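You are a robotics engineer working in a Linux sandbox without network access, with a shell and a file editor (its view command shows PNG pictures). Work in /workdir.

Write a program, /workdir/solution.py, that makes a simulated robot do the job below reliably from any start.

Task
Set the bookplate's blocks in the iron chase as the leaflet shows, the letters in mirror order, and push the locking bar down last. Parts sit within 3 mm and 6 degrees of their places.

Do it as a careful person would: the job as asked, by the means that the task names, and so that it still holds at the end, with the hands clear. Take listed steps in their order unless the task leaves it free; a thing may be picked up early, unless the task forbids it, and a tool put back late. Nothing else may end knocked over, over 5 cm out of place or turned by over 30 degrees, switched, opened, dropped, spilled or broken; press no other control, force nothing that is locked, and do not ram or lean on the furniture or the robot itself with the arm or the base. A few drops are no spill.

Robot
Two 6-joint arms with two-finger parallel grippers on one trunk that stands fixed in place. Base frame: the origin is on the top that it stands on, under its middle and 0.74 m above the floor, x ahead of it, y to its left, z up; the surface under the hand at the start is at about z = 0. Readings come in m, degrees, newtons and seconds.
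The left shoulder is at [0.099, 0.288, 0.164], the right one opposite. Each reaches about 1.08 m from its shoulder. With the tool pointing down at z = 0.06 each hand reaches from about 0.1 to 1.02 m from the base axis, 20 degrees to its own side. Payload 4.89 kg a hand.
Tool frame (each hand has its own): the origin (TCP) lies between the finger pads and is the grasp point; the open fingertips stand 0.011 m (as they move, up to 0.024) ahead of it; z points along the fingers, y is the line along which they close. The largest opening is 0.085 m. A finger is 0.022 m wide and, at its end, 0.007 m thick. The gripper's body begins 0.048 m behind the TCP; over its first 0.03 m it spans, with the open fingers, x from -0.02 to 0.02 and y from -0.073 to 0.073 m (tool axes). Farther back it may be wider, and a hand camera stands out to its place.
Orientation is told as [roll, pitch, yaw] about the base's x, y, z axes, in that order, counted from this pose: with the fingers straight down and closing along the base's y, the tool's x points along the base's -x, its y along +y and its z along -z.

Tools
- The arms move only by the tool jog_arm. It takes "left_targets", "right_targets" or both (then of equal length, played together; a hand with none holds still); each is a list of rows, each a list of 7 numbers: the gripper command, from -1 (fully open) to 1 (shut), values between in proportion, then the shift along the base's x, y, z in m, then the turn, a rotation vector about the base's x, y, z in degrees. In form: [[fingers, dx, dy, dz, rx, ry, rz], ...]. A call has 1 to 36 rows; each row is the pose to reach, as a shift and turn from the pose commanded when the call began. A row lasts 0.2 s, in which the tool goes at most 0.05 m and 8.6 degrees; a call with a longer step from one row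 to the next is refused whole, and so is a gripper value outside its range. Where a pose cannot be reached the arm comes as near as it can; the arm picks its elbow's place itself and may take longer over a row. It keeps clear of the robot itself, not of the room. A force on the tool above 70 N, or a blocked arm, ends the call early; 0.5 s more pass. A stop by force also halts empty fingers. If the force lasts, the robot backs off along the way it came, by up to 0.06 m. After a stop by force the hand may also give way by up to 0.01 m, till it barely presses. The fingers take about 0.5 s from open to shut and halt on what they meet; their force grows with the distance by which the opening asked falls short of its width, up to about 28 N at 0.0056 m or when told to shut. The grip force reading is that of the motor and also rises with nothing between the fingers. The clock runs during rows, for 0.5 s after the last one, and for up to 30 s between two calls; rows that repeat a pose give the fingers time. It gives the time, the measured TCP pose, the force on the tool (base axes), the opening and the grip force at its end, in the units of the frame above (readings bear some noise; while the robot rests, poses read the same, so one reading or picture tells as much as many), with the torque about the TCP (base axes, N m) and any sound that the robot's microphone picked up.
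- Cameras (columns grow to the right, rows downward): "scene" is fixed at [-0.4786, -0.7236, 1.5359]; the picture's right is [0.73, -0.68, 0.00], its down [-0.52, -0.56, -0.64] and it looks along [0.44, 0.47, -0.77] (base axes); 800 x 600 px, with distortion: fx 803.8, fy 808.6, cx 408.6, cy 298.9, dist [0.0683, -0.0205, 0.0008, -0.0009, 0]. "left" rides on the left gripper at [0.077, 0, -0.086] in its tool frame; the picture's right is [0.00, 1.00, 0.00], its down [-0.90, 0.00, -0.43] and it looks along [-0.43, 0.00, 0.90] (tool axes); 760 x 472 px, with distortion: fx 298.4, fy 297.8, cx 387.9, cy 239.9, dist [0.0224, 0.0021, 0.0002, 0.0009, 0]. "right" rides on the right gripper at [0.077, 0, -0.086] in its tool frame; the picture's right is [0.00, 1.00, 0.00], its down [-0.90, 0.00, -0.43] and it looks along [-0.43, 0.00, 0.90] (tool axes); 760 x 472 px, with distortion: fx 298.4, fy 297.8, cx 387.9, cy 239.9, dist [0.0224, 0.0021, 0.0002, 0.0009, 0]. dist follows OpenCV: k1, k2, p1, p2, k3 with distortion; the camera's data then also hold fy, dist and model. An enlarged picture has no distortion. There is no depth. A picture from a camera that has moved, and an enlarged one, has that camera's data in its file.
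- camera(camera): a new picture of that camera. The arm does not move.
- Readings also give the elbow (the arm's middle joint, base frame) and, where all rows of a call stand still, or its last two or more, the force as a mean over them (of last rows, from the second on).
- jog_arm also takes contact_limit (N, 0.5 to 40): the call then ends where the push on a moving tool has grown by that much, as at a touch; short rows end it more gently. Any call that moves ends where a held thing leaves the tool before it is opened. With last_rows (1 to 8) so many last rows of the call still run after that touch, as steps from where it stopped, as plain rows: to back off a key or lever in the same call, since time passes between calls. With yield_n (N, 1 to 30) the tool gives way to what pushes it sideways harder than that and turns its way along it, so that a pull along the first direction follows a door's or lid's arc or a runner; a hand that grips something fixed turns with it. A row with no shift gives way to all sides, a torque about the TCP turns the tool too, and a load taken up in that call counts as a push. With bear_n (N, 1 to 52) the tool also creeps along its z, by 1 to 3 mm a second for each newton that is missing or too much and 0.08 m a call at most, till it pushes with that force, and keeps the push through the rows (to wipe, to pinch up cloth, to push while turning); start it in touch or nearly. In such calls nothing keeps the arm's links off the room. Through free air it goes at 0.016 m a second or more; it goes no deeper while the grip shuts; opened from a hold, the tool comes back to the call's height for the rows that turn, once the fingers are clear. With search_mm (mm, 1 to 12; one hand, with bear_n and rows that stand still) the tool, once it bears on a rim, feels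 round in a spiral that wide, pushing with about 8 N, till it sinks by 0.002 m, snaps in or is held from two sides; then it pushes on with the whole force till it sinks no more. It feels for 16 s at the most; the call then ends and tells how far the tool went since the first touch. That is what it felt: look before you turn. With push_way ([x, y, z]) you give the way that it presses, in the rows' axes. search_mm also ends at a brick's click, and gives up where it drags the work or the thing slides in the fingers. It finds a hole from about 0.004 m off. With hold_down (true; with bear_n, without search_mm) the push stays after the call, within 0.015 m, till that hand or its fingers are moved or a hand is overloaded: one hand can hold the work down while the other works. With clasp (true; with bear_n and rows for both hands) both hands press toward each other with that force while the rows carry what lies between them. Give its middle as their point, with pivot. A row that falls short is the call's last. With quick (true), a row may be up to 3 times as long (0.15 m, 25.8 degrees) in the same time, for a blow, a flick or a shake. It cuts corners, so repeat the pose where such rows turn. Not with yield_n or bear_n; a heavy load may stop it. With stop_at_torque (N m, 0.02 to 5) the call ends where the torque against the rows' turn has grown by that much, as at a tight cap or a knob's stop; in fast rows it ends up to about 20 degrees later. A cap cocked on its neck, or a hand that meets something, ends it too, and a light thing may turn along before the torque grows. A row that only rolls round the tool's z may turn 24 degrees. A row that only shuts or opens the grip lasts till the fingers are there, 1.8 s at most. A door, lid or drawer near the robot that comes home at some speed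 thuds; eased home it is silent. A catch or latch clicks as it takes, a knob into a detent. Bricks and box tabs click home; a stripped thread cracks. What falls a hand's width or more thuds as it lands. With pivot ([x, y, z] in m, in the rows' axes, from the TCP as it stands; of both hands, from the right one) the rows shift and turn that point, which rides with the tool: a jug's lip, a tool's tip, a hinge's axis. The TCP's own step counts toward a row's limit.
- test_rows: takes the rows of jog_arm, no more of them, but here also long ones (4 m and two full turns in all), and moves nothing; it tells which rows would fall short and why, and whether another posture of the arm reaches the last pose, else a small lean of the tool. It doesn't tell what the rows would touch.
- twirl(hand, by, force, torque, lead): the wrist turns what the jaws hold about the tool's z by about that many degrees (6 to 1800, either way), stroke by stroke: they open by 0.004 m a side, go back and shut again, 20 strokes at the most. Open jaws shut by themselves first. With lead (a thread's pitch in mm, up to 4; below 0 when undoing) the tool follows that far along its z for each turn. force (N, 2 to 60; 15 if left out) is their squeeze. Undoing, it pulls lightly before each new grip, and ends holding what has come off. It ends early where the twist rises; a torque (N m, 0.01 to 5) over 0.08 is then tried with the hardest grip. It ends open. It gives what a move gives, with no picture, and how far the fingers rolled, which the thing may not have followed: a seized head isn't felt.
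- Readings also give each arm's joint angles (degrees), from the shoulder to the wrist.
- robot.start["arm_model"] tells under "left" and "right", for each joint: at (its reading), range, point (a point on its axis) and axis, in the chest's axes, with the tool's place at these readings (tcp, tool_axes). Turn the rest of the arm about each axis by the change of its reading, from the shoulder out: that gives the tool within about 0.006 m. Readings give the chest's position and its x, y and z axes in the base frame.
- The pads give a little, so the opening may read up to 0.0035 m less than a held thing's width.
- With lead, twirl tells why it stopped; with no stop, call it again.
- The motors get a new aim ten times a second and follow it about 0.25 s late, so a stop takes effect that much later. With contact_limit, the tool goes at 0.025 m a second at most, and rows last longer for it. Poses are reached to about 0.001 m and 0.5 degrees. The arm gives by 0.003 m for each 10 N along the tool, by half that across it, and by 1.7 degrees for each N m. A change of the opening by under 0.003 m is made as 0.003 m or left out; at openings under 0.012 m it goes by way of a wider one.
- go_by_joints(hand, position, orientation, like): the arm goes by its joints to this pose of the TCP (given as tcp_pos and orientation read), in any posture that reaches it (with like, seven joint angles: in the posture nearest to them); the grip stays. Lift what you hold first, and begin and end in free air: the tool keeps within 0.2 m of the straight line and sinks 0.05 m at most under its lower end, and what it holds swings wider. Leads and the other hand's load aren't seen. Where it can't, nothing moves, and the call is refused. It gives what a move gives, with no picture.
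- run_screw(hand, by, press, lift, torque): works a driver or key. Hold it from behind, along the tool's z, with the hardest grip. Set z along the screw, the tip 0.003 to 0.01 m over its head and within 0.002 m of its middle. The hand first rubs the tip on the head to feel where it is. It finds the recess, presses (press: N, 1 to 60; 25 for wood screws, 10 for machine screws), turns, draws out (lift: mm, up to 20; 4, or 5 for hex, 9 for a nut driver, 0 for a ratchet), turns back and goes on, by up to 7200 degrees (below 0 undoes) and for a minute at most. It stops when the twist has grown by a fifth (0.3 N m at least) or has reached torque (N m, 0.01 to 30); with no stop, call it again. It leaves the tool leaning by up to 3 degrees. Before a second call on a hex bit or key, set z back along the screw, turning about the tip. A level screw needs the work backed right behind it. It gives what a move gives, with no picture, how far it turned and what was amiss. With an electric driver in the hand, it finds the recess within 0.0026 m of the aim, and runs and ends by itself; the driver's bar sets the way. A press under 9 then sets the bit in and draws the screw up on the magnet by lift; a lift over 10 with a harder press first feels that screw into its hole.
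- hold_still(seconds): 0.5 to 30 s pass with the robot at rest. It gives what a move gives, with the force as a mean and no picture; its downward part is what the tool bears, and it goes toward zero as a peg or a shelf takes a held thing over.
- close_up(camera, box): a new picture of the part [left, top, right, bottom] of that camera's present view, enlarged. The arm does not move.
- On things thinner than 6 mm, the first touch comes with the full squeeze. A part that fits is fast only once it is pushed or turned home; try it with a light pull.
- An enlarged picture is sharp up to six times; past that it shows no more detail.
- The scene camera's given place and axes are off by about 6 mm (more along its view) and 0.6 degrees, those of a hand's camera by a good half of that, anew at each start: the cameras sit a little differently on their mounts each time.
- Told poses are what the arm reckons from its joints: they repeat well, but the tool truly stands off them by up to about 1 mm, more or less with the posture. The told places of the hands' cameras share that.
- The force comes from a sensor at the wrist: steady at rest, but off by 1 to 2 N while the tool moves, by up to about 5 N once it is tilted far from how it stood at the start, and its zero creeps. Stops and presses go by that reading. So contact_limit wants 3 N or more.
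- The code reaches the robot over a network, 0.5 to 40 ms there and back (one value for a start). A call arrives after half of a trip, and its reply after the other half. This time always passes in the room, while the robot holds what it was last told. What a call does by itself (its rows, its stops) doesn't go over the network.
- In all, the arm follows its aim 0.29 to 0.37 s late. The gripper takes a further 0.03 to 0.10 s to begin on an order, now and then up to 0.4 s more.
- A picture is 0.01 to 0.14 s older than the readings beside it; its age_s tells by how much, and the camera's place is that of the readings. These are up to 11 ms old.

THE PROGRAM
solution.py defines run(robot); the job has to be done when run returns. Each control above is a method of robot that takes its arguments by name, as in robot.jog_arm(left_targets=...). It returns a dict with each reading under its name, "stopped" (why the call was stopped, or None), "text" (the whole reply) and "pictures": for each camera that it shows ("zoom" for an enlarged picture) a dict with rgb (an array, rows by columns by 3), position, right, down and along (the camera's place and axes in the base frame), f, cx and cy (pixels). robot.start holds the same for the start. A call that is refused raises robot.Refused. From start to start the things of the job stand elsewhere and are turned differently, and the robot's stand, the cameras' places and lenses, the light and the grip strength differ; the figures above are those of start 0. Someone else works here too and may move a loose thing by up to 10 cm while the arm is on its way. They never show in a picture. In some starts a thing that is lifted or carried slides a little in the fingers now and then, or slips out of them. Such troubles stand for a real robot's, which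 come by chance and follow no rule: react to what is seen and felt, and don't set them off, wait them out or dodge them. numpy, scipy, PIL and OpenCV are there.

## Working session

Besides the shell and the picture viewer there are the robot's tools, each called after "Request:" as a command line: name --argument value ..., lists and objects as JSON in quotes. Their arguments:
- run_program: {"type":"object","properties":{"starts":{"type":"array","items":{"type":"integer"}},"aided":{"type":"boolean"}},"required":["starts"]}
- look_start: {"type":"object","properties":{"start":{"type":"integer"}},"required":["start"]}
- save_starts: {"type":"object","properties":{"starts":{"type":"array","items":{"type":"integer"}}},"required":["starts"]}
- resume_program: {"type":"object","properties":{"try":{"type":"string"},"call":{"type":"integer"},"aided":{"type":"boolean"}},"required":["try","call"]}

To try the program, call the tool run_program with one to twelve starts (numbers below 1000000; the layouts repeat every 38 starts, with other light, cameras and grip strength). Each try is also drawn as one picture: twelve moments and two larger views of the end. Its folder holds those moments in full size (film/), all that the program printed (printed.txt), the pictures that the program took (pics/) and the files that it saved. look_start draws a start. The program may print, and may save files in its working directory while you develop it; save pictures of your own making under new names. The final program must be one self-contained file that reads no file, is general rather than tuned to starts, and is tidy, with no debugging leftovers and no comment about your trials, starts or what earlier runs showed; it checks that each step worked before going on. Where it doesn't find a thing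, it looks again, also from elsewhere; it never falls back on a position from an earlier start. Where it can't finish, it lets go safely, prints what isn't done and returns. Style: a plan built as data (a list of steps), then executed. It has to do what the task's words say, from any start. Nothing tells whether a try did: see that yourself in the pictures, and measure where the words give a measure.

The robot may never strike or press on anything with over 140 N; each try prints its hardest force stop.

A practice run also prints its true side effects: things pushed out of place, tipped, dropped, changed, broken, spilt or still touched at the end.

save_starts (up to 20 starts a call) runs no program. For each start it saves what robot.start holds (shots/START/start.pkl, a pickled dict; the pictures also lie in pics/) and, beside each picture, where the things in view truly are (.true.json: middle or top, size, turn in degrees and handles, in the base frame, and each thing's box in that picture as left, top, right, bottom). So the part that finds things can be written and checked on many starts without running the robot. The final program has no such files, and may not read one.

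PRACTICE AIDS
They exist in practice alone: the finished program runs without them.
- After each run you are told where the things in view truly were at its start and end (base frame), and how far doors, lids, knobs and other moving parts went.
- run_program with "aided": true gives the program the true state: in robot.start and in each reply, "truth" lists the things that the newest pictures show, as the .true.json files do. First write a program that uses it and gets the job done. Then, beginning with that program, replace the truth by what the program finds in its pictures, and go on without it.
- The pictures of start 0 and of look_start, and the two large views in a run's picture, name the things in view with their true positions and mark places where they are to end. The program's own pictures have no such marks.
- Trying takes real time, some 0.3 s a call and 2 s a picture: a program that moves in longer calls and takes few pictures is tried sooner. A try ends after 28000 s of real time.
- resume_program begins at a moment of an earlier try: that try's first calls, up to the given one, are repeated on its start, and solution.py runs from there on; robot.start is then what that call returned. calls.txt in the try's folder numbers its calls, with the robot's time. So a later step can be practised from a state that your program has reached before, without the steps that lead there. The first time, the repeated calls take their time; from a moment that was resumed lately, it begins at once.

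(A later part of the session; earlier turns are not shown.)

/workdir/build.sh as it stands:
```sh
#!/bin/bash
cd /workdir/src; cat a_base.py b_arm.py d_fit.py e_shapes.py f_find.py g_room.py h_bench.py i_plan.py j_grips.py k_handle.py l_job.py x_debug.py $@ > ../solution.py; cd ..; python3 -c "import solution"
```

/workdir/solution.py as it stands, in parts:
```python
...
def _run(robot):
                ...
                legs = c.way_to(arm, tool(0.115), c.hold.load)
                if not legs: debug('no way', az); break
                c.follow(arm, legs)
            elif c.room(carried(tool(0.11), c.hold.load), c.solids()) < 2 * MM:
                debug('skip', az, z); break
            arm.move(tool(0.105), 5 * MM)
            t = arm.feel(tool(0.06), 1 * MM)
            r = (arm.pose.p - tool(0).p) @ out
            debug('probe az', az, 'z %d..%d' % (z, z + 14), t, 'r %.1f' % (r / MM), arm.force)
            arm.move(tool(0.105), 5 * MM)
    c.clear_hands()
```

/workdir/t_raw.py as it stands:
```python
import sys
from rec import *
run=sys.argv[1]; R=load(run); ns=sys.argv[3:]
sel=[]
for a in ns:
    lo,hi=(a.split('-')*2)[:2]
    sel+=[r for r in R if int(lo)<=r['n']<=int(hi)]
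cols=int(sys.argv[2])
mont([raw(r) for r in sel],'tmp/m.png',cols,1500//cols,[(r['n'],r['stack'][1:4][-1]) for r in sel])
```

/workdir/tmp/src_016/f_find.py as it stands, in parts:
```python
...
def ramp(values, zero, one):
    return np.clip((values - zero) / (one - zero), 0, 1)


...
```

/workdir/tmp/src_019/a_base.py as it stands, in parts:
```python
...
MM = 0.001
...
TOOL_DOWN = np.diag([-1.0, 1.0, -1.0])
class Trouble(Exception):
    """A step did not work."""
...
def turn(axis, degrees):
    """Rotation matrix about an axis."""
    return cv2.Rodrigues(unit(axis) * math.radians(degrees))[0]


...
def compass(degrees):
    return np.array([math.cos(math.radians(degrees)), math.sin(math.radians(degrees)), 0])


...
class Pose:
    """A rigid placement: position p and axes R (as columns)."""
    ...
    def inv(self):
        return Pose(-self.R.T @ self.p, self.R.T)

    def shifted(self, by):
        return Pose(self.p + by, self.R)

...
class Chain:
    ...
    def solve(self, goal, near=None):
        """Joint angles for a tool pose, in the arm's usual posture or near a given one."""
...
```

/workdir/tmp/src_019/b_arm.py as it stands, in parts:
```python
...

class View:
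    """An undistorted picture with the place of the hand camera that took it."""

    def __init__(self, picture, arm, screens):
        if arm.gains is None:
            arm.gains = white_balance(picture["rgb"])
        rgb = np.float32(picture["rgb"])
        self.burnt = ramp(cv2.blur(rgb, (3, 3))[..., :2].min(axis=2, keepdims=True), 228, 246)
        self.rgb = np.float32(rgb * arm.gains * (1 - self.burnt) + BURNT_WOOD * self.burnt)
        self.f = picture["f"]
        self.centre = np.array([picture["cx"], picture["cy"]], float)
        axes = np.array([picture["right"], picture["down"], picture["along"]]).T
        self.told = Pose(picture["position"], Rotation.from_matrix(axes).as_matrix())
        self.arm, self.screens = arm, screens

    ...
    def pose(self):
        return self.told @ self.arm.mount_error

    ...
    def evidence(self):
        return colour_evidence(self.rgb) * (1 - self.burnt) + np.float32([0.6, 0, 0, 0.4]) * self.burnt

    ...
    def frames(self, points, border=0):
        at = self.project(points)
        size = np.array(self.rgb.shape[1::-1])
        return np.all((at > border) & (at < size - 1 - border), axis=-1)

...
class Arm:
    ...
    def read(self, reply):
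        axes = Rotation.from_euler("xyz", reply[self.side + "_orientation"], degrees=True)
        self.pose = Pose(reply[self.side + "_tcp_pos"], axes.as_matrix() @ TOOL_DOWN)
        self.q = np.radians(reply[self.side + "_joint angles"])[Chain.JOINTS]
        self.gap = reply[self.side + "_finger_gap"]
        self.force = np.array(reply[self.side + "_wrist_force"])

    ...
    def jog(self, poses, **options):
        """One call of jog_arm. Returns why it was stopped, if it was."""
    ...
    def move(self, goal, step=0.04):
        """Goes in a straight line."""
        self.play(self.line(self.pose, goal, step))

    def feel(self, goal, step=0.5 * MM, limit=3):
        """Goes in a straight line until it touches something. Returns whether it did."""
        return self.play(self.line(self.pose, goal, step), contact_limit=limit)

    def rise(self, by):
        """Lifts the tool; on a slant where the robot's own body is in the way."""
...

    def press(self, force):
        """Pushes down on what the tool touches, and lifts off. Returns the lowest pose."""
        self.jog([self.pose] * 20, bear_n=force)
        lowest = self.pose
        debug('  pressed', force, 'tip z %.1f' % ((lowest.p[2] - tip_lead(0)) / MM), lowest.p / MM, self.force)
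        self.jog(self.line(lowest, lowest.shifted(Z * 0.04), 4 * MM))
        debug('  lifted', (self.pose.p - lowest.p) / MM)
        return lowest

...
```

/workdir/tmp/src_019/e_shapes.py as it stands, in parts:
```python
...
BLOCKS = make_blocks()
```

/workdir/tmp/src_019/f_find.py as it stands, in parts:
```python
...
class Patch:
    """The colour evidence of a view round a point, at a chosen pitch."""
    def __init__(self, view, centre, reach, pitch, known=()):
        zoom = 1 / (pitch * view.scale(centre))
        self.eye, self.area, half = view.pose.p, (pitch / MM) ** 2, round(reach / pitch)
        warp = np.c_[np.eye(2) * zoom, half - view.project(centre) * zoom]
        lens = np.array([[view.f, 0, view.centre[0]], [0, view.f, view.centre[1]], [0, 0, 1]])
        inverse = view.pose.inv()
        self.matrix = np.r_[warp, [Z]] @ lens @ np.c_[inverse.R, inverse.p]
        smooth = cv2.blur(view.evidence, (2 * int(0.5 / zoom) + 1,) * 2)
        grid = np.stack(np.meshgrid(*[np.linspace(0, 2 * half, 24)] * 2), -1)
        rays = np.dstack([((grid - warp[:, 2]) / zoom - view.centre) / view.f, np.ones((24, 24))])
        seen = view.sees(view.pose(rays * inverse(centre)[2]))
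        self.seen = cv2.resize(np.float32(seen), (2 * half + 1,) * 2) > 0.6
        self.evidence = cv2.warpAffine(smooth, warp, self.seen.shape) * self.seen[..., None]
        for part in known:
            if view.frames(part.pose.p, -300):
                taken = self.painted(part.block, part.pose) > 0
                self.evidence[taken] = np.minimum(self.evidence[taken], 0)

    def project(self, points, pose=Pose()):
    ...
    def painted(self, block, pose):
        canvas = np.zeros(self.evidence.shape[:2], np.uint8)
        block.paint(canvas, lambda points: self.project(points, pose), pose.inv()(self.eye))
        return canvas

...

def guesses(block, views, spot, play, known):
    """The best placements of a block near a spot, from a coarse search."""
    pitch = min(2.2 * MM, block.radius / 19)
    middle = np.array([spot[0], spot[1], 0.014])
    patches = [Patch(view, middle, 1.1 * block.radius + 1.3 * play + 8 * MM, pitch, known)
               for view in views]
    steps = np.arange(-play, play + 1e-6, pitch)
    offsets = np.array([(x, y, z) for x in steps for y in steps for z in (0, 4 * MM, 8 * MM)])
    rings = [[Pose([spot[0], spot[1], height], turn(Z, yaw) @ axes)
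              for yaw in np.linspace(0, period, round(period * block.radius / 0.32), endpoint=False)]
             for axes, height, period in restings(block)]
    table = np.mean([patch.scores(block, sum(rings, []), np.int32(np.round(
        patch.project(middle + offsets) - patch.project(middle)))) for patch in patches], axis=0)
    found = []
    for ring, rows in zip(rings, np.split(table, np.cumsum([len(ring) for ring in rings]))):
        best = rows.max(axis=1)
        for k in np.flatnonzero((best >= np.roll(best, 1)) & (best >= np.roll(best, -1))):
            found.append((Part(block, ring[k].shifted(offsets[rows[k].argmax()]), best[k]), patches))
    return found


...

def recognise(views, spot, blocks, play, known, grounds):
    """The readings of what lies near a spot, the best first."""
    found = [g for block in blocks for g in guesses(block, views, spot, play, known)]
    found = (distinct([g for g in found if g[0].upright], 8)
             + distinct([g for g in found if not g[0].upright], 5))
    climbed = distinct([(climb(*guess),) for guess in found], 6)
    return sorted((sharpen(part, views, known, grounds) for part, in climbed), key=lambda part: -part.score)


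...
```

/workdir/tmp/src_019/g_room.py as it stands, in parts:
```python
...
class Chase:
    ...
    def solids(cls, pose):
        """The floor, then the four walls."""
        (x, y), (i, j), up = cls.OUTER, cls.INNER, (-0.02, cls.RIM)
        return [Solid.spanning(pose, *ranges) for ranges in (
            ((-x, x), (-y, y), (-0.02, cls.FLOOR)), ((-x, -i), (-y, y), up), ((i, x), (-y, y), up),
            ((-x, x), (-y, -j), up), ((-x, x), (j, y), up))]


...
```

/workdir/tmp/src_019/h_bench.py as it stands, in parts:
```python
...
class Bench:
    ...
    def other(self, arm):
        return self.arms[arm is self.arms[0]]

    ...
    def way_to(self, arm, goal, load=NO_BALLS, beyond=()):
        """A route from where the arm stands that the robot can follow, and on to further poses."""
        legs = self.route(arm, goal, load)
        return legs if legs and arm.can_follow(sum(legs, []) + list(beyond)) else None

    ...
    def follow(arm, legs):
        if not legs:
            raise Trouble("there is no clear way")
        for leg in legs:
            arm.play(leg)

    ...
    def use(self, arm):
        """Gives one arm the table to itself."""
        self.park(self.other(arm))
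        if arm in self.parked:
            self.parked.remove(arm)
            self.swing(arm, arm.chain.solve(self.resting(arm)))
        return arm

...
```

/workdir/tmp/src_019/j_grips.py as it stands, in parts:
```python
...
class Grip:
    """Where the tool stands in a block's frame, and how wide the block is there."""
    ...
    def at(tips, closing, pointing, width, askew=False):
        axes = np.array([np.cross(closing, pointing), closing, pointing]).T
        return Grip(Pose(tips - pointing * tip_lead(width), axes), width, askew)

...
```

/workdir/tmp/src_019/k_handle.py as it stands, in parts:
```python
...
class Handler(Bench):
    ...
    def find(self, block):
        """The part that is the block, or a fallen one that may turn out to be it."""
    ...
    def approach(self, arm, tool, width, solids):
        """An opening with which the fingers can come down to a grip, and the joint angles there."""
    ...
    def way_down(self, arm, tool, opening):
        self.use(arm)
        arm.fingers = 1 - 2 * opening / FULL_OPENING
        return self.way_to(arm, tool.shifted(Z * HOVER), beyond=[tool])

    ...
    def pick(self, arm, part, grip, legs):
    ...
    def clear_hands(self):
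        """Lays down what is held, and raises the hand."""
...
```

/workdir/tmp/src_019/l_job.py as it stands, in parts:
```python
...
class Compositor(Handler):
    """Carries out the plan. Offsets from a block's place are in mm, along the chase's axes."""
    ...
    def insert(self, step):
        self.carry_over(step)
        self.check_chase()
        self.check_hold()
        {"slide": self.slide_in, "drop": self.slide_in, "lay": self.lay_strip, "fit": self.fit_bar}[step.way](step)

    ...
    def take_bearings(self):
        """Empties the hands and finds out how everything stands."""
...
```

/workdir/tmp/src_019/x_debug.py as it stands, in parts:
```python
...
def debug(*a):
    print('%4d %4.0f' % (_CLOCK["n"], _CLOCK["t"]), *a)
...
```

```bash
cd /workdir; W=220 ./lg 020_start0 925 945; grep -h -B1 -A2 "pressed" runs/01[89]*/printed.txt | grep "pressed" | cut -c1-120; W=150 ./lg 021_start0 160 2000 | tail -40
```

```text
 929 1478 chase [ 1.  -0.3  0.1] 0.02 fit 0.75
 929 1478   proof True bar [ 0.  0.  0. -1.] like 0.64
 933 1487   knob at [ 0.3 -0.4  6.9]
 934 1489    reply: stopped in row 4 (left hand): the force on the tool passed its limit at 70 N (the readings are from after the stop); the commanded pose is now the measured one | stops so far: 1, the hardest at 70 N |
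 934 1489   pressed 50 tip z 46.6 [218.   13.3  70.5] [-1.2  0.9  0.2]
 935 1491   lifted [ 0.2  0.9 40.1]
 935 1491   proud 0.6000000000000033
 941 1495 chase [-0.  -0.1  0.4] -0.0 fit 0.86
All blocks are set and the bar is locked.
 945 1508 END cpu 142 wall 1353
............................................................................................................................................................................................................................
 661 1006   pressed 50 tip z 46.0 [218.4  12.5  69.9] [-9.6  7.7 50.3]
 685 1050   pressed 50 tip z 45.9 [246.3 -47.6  69.8] [-6.8  8.6 48.9]
 622  955   pressed 50 tip z 46.4 [215.8  34.9  70.3] [-11.8   8.9  52.3]
 705 1150   pressed 50 tip z 46.6 [251.2  29.3  70.5] [-8.8 -8.6 50.5]
 602  978   pressed 50 tip z 45.8 [247.1   9.4  69.7] [ 2.5 17.1 50. ]
 653 1098   pressed 50 tip z 45.7 [353.    3.6  69.6] [-7.3 -8.6 51.1]
 625 1010   pressed 50 tip z 45.5 [325.5  -2.   69.4] [-8.3  7.5 49.3]
 694 1059   pressed 50 tip z 46.0 [327.2   3.7  69.9] [-12.2   5.1  48.4]
 599  954   pressed 50 tip z 46.2 [289.9  -7.6  70.1] [-6.8  9.6 50.6]
 614  957   pressed 50 tip z 45.7 [236.8  31.4  69.6] [-10.5   9.   51.3]
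 678 1052   pressed 50 tip z 45.8 [420.6  56.6  69.7] [-7.4  9.  49.9]
 586  973   pressed 50 tip z 45.8 [320.4 -20.4  69.7] [-7.4 10.5 51.9]
 721 1117   pressed 50 tip z 45.7 [337.5 -25.9  69.6] [-10.1   3.8  49.8]
 787 1287   pressed 50 tip z 45.8 [214.3  54.3  69.7] [-8.1 -4.5 51.4]
1097 1638   pressed 50 tip z 45.6 [361.   78.   69.5] [-10.    8.6  49.9]
 188  270 probe az -23 z 37..51 True r 86.6 [ 1.1 -0.6  0.9]
 189  272 skip -23 30
 194  279 probe az -50 z 70..84 True r 99.9 [ 0.9 -0.9  0.2]
 197  284 probe az -50 z 55..69 True r 99.7 [ 1.  -1.9  0.8]
 200  288 probe az -50 z 45..59 True r 99.8 [ 0.  -1.5  0.5]
 203  293 probe az -50 z 37..51 True r 99.9 [ 0.4 -1.5  0.9]
 206  298 probe az -50 z 30..44 True r 99.9 [ 0.4 -0.9  0.2]
 209  302 probe az -50 z 24..38 True r 99.6 [ 0.4 -1.6  1. ]
 212  312 probe az -50 z 18..32 True r 74.5 [ 0.3 -0.6  1.3]
 215  323 probe az -50 z 12..26 True r 74.9 [ 0.4 -0.6  0.7]
 221  334 probe az 5 z 70..84 True r 99.1 [ 1.5 -0.2  0. ]
 224  339 probe az 5 z 55..69 True r 99.8 [0.8 0.1 0.4]
 227  344 probe az 5 z 45..59 True r 99.7 [ 0.9  0.7 -0.6]
 230  349 probe az 5 z 37..51 True r 99.7 [1.2 0.4 0.9]
 233  354 probe az 5 z 30..44 True r 99.5 [0.9 0.1 0. ]
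 236  364 probe az 5 z 24..38 True r 74.3 [ 0.2 -0.3  0.3]
 239  374 probe az 5 z 18..32 True r 74.2 [0.  0.2 0.1]
 242  386 probe az 5 z 12..26 True r 74.3 [ 0.8  0.1 -0.1]
 248  396    reply: stopped in row 3 (right hand): the held thing left the tool; the commanded pose is now the measured one |  | {'left_tcp_pos': [-0.
Traceback (most recent call last):
  File "solution.py", line 2276, in run
    try: _run(_Spy(robot))
         ~~~~^^^^^^^^^^^^^
  File "solution.py", line 2317, in _run
    c.clear_hands()
    ~~~~~~~~~~~~~^^
  File "solution.py", line 1866, in clear_hands
    self.put_down(Transfer(0, Grip(self.hold.seat.inv(), arm.gap), up, np.eye(3)))
    ~~~~~~~~~~~~~^^^^^^^^^^^^^^^^^^^^^^^^^^^^^^^^^^^^^^^^^^^^^^^^^^^^^^^^^^^^^^^^^
  File "solution.py", line 1818, in put_down
    self.follow(arm, legs)
    ~~~~~~~~~~~^^^^^^^^^^^
  File "solution.py", line 1313, in follow
    arm.play(leg)
    ~~~~~~~~^^^^^
  File "solution.py", line 324, in play
    raise Trouble(stopped)
<run_path>.Trouble: stopped in row 3 (right hand): the held thing left the tool; the commanded pose is now the measured one
 248  396 END cpu 40 wall 399
......................................................................................................................................................
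```

```bash
cd /workdir; grep "probe az -23" runs/021_start0/printed.txt
cat > src/x_probe.py <<'EOF'

def _run(robot):
    c = Compositor(robot)
    for arm in c.arms:
        arm.rise(max(0.01, 0.34 - arm.pose.p[2]))
        arm.move(arm.pose.shifted(X * min(0.0, 0.55 - arm.pose.p[0])))
    c.take_bearings()
    S = {}
    def take(arm):
        part = c.find(BLOCKS['strip'])
        c.use(arm)
        for s in (1, -1):
            for k in (1, -1):
                grip = Grip.at(np.array([s * 50 * MM, 0, -1 * MM]), Y * k, -Z, 14 * MM)
                opening, q = c.approach(arm, part.pose @ grip.tool, grip.width, c.solids(but=part))
                legs = opening and c.way_down(arm, part.pose @ grip.tool, opening)
                if legs:
                    c.pick(arm, part, grip, legs); S['s'] = s
                    arm.rise(0.1)
                    return
    def probe(arm, az, z):
        base = c.other(arm).chain.base
        az = az * c.other(arm).sign
        out = compass(az)
        def tool(r, z=z):
            block = Pose(base + out * (r + 0.079) + Z * (z + 7) * MM, turn(Z, az + (0 if S['s'] > 0 else 180)))
            return block @ c.hold.seat.inv()
        legs = c.way_to(arm, tool(0.145), c.hold.load, beyond=[tool(0.09)])
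        if not legs: return debug('no way', az, z)
        c.follow(arm, legs)
        t = arm.feel(tool(0.06), 2 * MM)
        debug('probe', c.other(arm).side, 'az', az, 'z %d..%d' % (z, z + 14), t, 'r %.1f' % ((arm.pose.p - tool(0).p) @ out / MM))
        arm.move(tool(0.145), 10 * MM)
    for arm in c.arms[::-1]:
        todo = [(az, 50) for az in (45, 30, 15, 0, -12, -24, -36, -50, -62, -75, -90, -105)] + [(-23, z) for z in (80, 100, 120, 150, 190, 230)]
        fails = 0
        while todo and fails < 4:
            try:
                if not c.hold: take(arm)
                probe(arm, *todo[0]); todo.pop(0)
            except Trouble as t:
                debug('trouble', t); fails += 1
                c.take_bearings()
        try: c.clear_hands()
        except Trouble: c.take_bearings()
EOF
./build.sh x_probe.py
```

```text
 179  246 probe az -23 z 70..84 True r 85.4 [ 1.  -0.8  0.7]
 182  254 probe az -23 z 55..69 True r 86.9 [ 1.2 -0.9  0.7]
 185  262 probe az -23 z 45..59 True r 86.1 [ 1.7 -0.3  0.5]
 188  270 probe az -23 z 37..51 True r 86.6 [ 1.1 -0.6  0.9]
```

Request:
run_program --starts '[4]'

```text
start 4: the program ran to its end; ended at 997 s after 539 calls; force stops 0; side effects: none; picture: runs/022_start4/film.png
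truly, at the start (base frame, m): iron chase middle [0.272, 0.041, 0.009], turned 18.0 degrees; letter e block middle [0.382, 0.207, 0.02], turned -174.0 degrees; letter x block middle [0.375, 0.374, 0.02], turned -176.0 degrees; blank space block middle [0.136, 0.242, 0.01], turned -153.0 degrees; letter l block middle [0.221, 0.344, 0.02], turned -47.0 degrees; letter i block middle [0.475, 0.19, 0.006], turned -156.0 degrees; letter b block middle [0.452, 0.27, 0.018], turned 44.0 degrees; letter r block middle [0.292, 0.351, 0.02], turned 24.0 degrees; letter s block middle [0.425, 0.335, 0.02], turned -103.0 degrees; fern block middle [0.357, -0.278, 0.02], turned -91.0 degrees; flower block middle [0.372, -0.13, 0.02], turned -47.0 degrees; flower block middle [0.478, -0.295, 0.018], turned -166.0 degrees; spacing strip middle [0.279, -0.217, 0.015], turned -87.0 degrees; locking bar middle [0.182, -0.29, 0.026], turned -178.0 degrees; bookplate leaflet middle [0.615, 0.01, 0.133], turned -88.0 degrees; type board middle [0.325, 0.28, 0.004], turned -90.0 degrees
truly, at the end (base frame, m): iron chase middle [0.272, 0.041, 0.009], turned 18.0 degrees; letter e block middle [0.407, 0.224, 0.02], turned -175.0 degrees; letter x block middle [0.375, 0.374, 0.02], turned -176.0 degrees; blank space block middle [0.136, 0.242, 0.01], turned -153.0 degrees; letter l block middle [0.221, 0.344, 0.02], turned -47.0 degrees; letter i block middle [0.475, 0.19, 0.006], turned -156.0 degrees; letter b block middle [0.452, 0.27, 0.018], turned 44.0 degrees; letter r block middle [0.292, 0.351, 0.02], turned 24.0 degrees; letter s block middle [0.425, 0.335, 0.02], turned -103.0 degrees; fern block middle [0.357, -0.278, 0.02], turned -91.0 degrees; flower block middle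 [0.478, -0.295, 0.018], turned -166.0 degrees; spacing strip middle [0.282, -0.177, 0.015], turned -112.0 degrees; locking bar middle [0.182, -0.29, 0.026], turned -178.0 degrees; block board middle [0.333, -0.212, 0.004], turned -85.0 degrees; bookplate leaflet middle [0.615, 0.01, 0.133], turned -88.0 degrees; duster middle [0.297, -0.496, 0.023], its own corners [[0.353, -0.487, 0.001], [0.3, -0.584, 0.008], [0.256, -0.582, 0.001], [0.313, -0.388, 0.009]], 19% lying open
own strip [ 280. -180.   15.] True [ 0.3 -0.5 10.8]
 539  997 END cpu 73 wall 862
..............................................................................................................................................................................................................................................................................................................................................................................................................................................................................................................................................................................................................................................................................................................................................................................................................................................................................................................................................................................................................................................................................................................................................................................................................................................................................................................................................................................................................................................................................................................................................................................................................................................................................................................................................................................................................................................................................................................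.................................................................................................................................................................................................................................................................................................................................................................................................................................................................................................................................................................................. END calls 539 []
```

```bash
cd /workdir; grep -h "probe\|no way\|trouble" runs/022_start4/printed.txt | cut -c10-100
```

```text
 trouble the strip block is not to be found
 no way 45 50
 no way 30 50
 no way 15 50
 probe left az 0 z 50..64 True r 99.8
 probe left az -12 z 50..64 True r 95.0
 probe left az -24 z 50..64 True r 86.9
 probe left az -36 z 50..64 True r 95.1
 probe left az -50 z 50..64 True r 100.6
 probe left az -62 z 50..64 True r 99.8
 probe left az -75 z 50..64 True r 94.7
 probe left az -90 z 50..64 True r 94.9
 no way -105 50
 probe left az -23 z 80..94 True r 80.9
 probe left az -23 z 100..114 False r 60.0
 probe left az -23 z 120..134 True r 64.2
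 probe left az -23 z 150..164 True r 72.4
 probe left az -23 z 190..204 True r 75.0
 probe left az -23 z 230..244 True r 65.8
 no way -45 50
 no way -30 50
 no way -15 50
 probe right az 0 z 50..64 True r 98.0
 probe right az 12 z 50..64 True r 91.6
 probe right az 24 z 50..64 True r 86.3
 probe right az 36 z 50..64 True r 95.6
 probe right az 50 z 50..64 True r 99.2
 probe right az 62 z 50..64 True r 98.6
 probe right az 75 z 50..64 True r 93.5
 probe right az 90 z 50..64 True r 93.4
 no way 105 50
 probe right az 23 z 80..94 True r 81.6
 probe right az 23 z 100..114 False r 59.3
 probe right az 23 z 120..134 True r 68.6
 probe right az 23 z 150..164 True r 74.6
 probe right az 23 z 190..204 True r 75.3
 probe right az 23 z 230..244 True r 64.1
```

```bash
cd /workdir; W=170 ./lg 022_start4 110 330 | grep -v "bump\|hover\|in hand\|probe\|no way" | head -40; python3 t_raw.py 022_start4 4 22 25 130-160
```

```text
 111  152 seen B [451.2 270.4  16.5] yaw 43.6 tilt 23.4 flat 0 like 0.64 fit 0.49 score 708 [('E', 26, 568)] 2
 117  162 seen space [135.6 242.4  10.1] yaw 26.4 tilt 0.0 flat 1 like 0.56 fit 0.55 score 454 [('space', 90, 290)] 2
 123  168 seen I [135.9 298.7  13.3] yaw 89.2 tilt 0.2 flat 0 like 0.75 fit 0.65 score 525 [('L', 8, 257)] 2
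 133  191 nothing at [ 194.3 -221.8   16. ]
 139  197 seen fern [ 357.1 -278.9   18.5] yaw -90.7 tilt 0.0 flat 1 like 0.63 fit 0.64 score 2593 [('fern', 180, 1514)] 2
 145  202 seen flower [ 371.9 -131.    18.3] yaw 133.1 tilt 0.0 flat 1 like 0.89 fit 0.69 score 3167 [('flower', 0, 2780)] 2
 151  208 seen flower [ 478.1 -295.2   16.8] yaw 13.4 tilt 14.6 flat 0 like 0.84 fit 0.73 score 3072 [('flower', 11, 2615)] 2
 167  236 survey chase 0.71 [272.5  42.5   0. ] 17 2 boards 1 cloths
 177  258 nothing at [ 194.1 -218.9   16. ]
 193  286 survey chase 0.71 [272.5  40.    0. ] 19 2 boards 1 cloths
 203  308 nothing at [ 195.1 -215.1   16. ]
 219  332 survey chase 0.74 [272.5  40.    0. ] 19 2 boards 1 cloths
 229  353 nothing at [ 194.3 -221.8   16. ]
 245  380 survey chase 0.71 [272.5  42.5   0. ] 17 2 boards 1 cloths
 255  402 nothing at [ 194.1 -220.1   16. ]
 255  402 trouble the strip block is not to be found
 272  432 survey chase 0.71 [272.5  40.    0. ] 19 2 boards 1 cloths
 278  437 chase [0.1 0.1 0.6] 0.0 fit 0.94
 288  458 nothing at [ 195.1 -215.1   16. ]
 304  482 survey chase 0.74 [272.5  42.5   0. ] 17 2 boards 1 cloths
 314  504 nothing at [ 194.3 -221.8   16. ]
 330  530 survey chase 0.71 [272.5  42.5   0. ] 17 2 boards 1 cloths
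```

View /workdir/tmp/m.png

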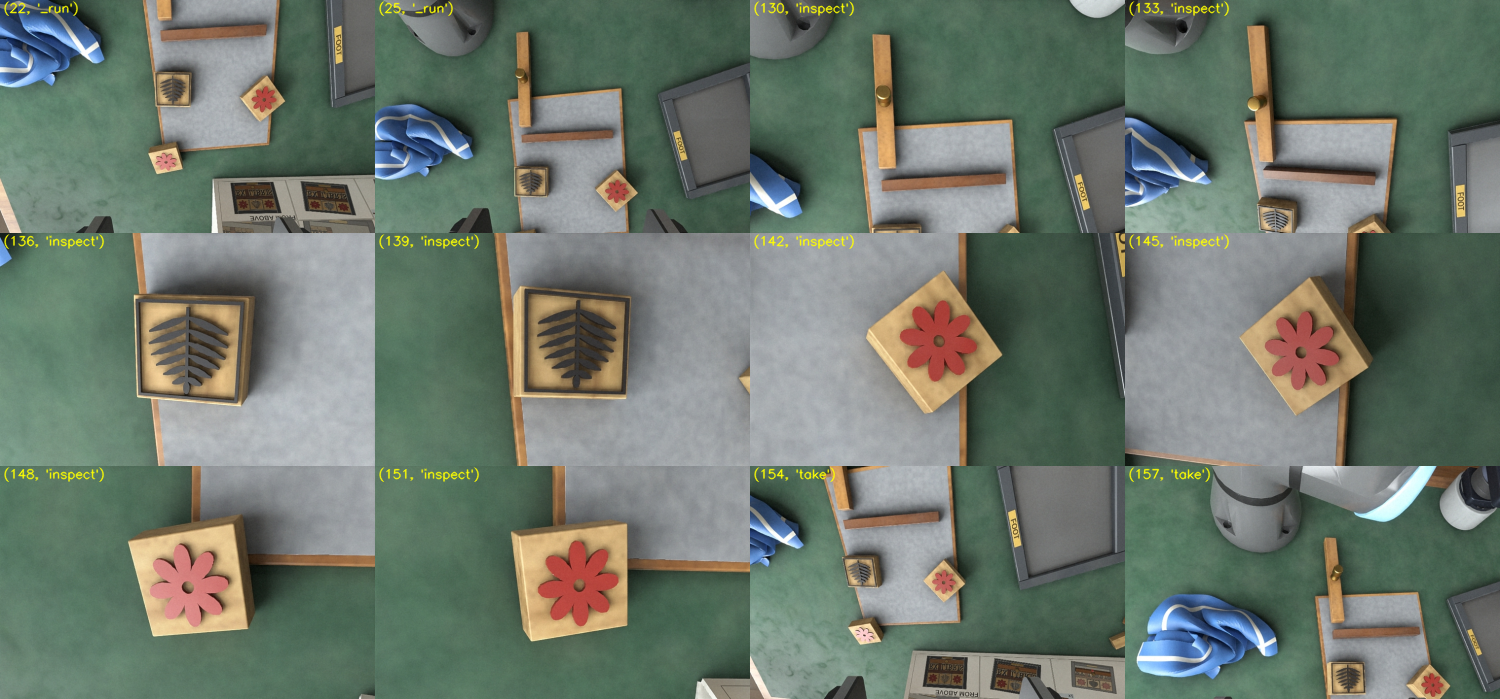

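```bash
cd /workdir; python3 - <<'EOF'
import re
def sub(f,a,b,n=1):
    s=open('src/'+f).read(); assert s.count(a)>=1,(f,a); assert n!=1 or s.count(a)==1,(f,a,s.count(a)); open('src/'+f,'w').write(s.replace(a,b))
# --- overexposure
sub('b_arm.py','''class View:
    """An undistorted''','''def burnt_wood(rgb, gains):
    """How far each pixel is overexposed, where the bright parts round it are yellow like wood."""
    red, green, blue = np.moveaxis(cv2.blur(rgb, (3, 3)), 2, 0)
    telling = ramp(red, 150, 220) * ramp(blue, 245, 225)
    sums = np.float32(np.dstack([telling * (red * gains[0] - blue * gains[2]), telling]))
    sums = cv2.GaussianBlur(sums, (0, 0), 3) + 0.2 * cv2.GaussianBlur(sums, (0, 0), 14)
    yellow = sums[..., 0] / (sums[..., 1] + 0.002)
    return (ramp(np.minimum(red, green), 228, 246) * ramp(yellow, 20, 40))[..., None]


class View:
    """An undistorted''')
sub('b_arm.py','''ramp(cv2.blur(rgb, (3, 3))[..., :2].min(axis=2, keepdims=True), 228, 246)''','burnt_wood(rgb, arm.gains)')
# --- press in stages, go by joints
sub('b_arm.py','''        self.jog([self.pose] * 20, bear_n=force)
''','''        for share, rows in ((0.35, 6), (0.6, 6), (0.8, 6), (1, 10)):
            if self.jog([self.pose] * rows, bear_n=share * force):
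                break
''')
sub('b_arm.py','''    def press(self, force):''','''    def unwind(self, goal):
        """Lets the robot find its own way to a pose in the arm's usual posture."""
        angles = Rotation.from_matrix(goal.R @ TOOL_DOWN).as_euler("xyz", degrees=True)
        like = np.insert(np.degrees(self.chain.solve(goal)), 2, 0)
        try:
            self.read(self.robot.go_by_joints(hand=self.side, position=goal.p.tolist(),
                                              orientation=angles.tolist(), like=like.tolist()))
        except self.robot.Refused as refusal:
            raise Trouble(f"a move was refused: {refusal}") from refusal

    def press(self, force):''')
# --- likelihood ratio against known parts
sub('f_find.py','''        for part in known:
            if view.frames(part.pose.p, -300):
                taken = self.painted(part.block, part.pose) > 0
                self.evidence[taken] = np.minimum(self.evidence[taken], 0)
''','''        plain = self.evidence.copy()
        explained = np.dstack([plain[:, :, :2].max(axis=2)] * 2 + [plain[:, :, 2:]])
        for part in known:  # where a known part shows, only what it doesn't explain counts
            if view.frames(part.pose.p, -300):
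                canvas = self.painted(part.block, part.pose)
                rows, columns = np.nonzero(canvas)
                surplus = plain[rows, columns] - explained[rows, columns, canvas[rows, columns] - 1, None]
                self.evidence[rows, columns] = np.minimum(self.evidence[rows, columns], surplus / 2)
''')
sub('f_find.py','''def guesses(block, views, spot, play, known):
    """The best placements of a block near a spot, from a coarse search."""
    pitch = min(2.2 * MM, block.radius / 19)
    middle = np.array([spot[0], spot[1], 0.014])
    patches = [Patch(view, middle, 1.1 * block.radius + 1.3 * play + 8 * MM, pitch, known)
               for view in views]
    steps = np.arange(-play, play + 1e-6, pitch)
    offsets = np.array([(x, y, z) for x in steps for y in steps for z in (0, 4 * MM, 8 * MM)])
    rings = [[Pose([spot[0], spot[1], height], turn(Z, yaw) @ axes)''','''def guesses(block, views, spot, play, known, level):
    """The best placements of a block near a spot and about a level, from a coarse search."""
    pitch = min(2.2 * MM, block.radius / 19)
    middle = np.array([spot[0], spot[1], level + 0.01])
    patches = [Patch(view, middle, 1.1 * block.radius + 1.3 * play + 8 * MM, pitch, known)
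               for view in views]
    steps = np.arange(-play, play + 1e-6, pitch)
    offsets = np.array([(x, y, z) for x in steps for y in steps for z in (-4 * MM, 0, 4 * MM)])
    rings = [[Pose([spot[0], spot[1], level + height], turn(Z, yaw) @ axes)''')
sub('f_find.py','''def recognise(views, spot, blocks, play, known, grounds):
    """The readings of what lies near a spot, the best first."""
    found = [g for block in blocks for g in guesses(block, views, spot, play, known)]''','''def recognise(views, spot, blocks, play, known, grounds, level=4 * MM):
    """The readings of what lies near a spot, with its underside about a level; the best first."""
    found = [g for block in blocks for g in guesses(block, views, spot, play, known, level)]''')
EOF
cat src/e_shapes.py | sed -n 1,192p | grep -n "class \|def \|^[A-Z]" ; sed -n '/^class Block/,/^def /p' src/e_shapes.py | head -120
```

```text
7:PALE, BROWN, BLACK, RED = 1, 2, 3, 4  # colours of surfaces; 0 is the background
10:GLYPHS = {
40:HALF_FERN = ("6,-204 6,-176 10,-166 72,-154 104,-142 196,-92 106,-106 56,-126 8,-148 8,-110 60,-98 "
44:PETAL = "40,96 38,136 32,168 20,188 0,196 -20,188 -32,168 -38,136"
47:def outlines(text):
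52:def circle(radius):
57:def rectangle(half_x, half_y):
61:def at_height(points, z):
65:def fill(canvas, loops, colour):
70:class Crest:
78:class Block:
83:    def __init__(self, name, size, colour, crests=(), two_way=False):
94:    def face(self):
98:    def rim(self, crest):
112:    def paint(self, canvas, project, eye):
114:        def paint_body():
129:    def silhouette(self, eye):
145:    def edges(self, eye):
156:        def project(points):
171:def inked(name, size, loops, ink, two_way=False):
175:def make_blocks():
192:BLOCKS = make_blocks()
class Block:
    """A wooden box with a relief or a knob. Its frame lies in the middle of the box."""

    ROUNDING = 0.6 * MM

    def __init__(self, name, size, colour, crests=(), two_way=False):
        self.name, self.colour, self.crests, self.two_way = name, colour, crests, two_way
        self.half = np.array(size) * MM / 2
        self.corners = self.half * [[i, j, k] for i in (-1, 1) for j in (-1, 1) for k in (-1, 1)]
        self.top = self.half[2] + max([0] + [crest.high for crest in crests])
        self.radius = float(np.linalg.norm([*self.half[:2], self.top]))
        self.spacing = max(1.6 * MM, self.radius / 22)
        self.colours = sorted({colour} | {crest.colour for crest in crests})
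        self.rims = [self.rim(crest) for crest in crests if crest.colour != colour]

    def face(self):
        """Its top alone, which is all that shows of it between its neighbours."""
        return Block(self.name, (*self.half[:2] * 2 / MM, 1.2), self.colour, self.crests)

    def rim(self, crest):
        """Edge points round the foot of an inked relief; `out` leads into the ink."""
        starts = np.concatenate(crest.loops)
        ends = np.concatenate([np.roll(loop, -1, axis=0) for loop in crest.loops])
        outs = (ends - starts)[:, ::-1] * [1, -1]
        outs /= np.linalg.norm(outs, axis=1, keepdims=True)
        for k, probe in enumerate((starts + ends) / 2 + outs * 0.02 * MM):
            around = sum(cv2.pointPolygonTest(np.float32(loop / MM), tuple(probe / MM), False) > 0
                         for loop in crest.loops)
            outs[k] *= 1 if around % 2 else -1
        long = np.linalg.norm(ends - starts, axis=1) > 0.9 * MM
        return Edges.between(at_height(starts[long], self.half[2]), at_height(ends[long], self.half[2]),
                             at_height(outs[long], 0), YELLOW, self.spacing), crest.high

    def paint(self, canvas, project, eye):
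        """Paints its colours as seen from eye. project takes its own points to the canvas."""
        def paint_body():
            fill(canvas, [cv2.convexHull(np.float32(project(self.corners)))[:, 0]], self.colour)

        if eye[2] > self.half[2]:
            paint_body()
        for crest in self.crests:
            ends = np.cumsum([len(loop) for loop in crest.loops])[:-1]
            points = np.concatenate(crest.loops)
            low, high = (project(at_height(points, self.half[2] + z)) for z in (crest.low, crest.high))
            layers = 2 + int(np.linalg.norm(high[0] - low[0]) / 1.5)
            for share in np.linspace(0, 1, min(layers, 12)):
                fill(canvas, np.split(low + share * (high - low), ends), crest.colour)
        if eye[2] <= self.half[2]:
            paint_body()

    def silhouette(self, eye):
        starts, ends, outs = [], [], []
        for k, along in enumerate(np.eye(3)):
            i, j = (k + 1) % 3, (k + 2) % 3
            for a, b in ((-1, -1), (-1, 1), (1, -1), (1, 1)):
                if (a * eye[i] > self.half[i]) != (b * eye[j] > self.half[j]):
                    corner = a * np.eye(3)[i] + b * np.eye(3)[j]
                    middle = corner * (self.half - self.ROUNDING)
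                    out = unit(np.cross(along, eye - middle))
                    out *= np.sign(out @ corner)
                    middle = middle + out * self.ROUNDING
                    starts.append(middle - along * self.half[k])
                    ends.append(middle + along * self.half[k])
                    outs.append(out)
        return Edges.between(starts, ends, outs, WARM, self.spacing, 1 * MM)

    def edges(self, eye):
        """The points where, seen from eye, its wood borders on something else."""
        edges = self.silhouette(eye)
        for rim, high in self.rims if eye[2] > self.top else ():
            hidden = np.sum((eye - rim.points) * rim.out, axis=1) > 0
            edges += Edges(rim.points + np.outer(hidden, Z * high), rim.along, rim.out, rim.tint)
        size = 300
        sight = unit(eye)
        right = unit(np.cross(sight, [0.6, 0.7, 0.1]))
        axes = np.array([right, np.cross(sight, right)]).T * size / (2.4 * self.radius)

        def project(points):
            rays = points - eye
            return rays @ axes * (np.linalg.norm(eye) / -(rays @ sight))[:, None] + size / 2

        canvas = np.zeros((size, size), np.uint8)
        self.paint(canvas, project, eye)
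        at = project(edges.points)
        across = (project(edges.points + edges.along * MM) - at)[:, ::-1] * [1, -1]
        across *= np.sign(np.sum(across * (project(edges.points + edges.out * MM) - at), axis=1))[:, None]
        across *= max(2.2, 0.7 * MM * size / (2.4 * self.radius)) / (np.linalg.norm(across, axis=1, keepdims=True) + 1e-9)
        inside, outside = (canvas[tuple(np.int32(np.clip(np.round(p), 0, size - 1)).T[::-1])]
                           for p in (at - across, at + across))
        return edges[(inside == self.colour) & (outside != self.colour)]


def inked(name, size, loops, ink, two_way=False):
```

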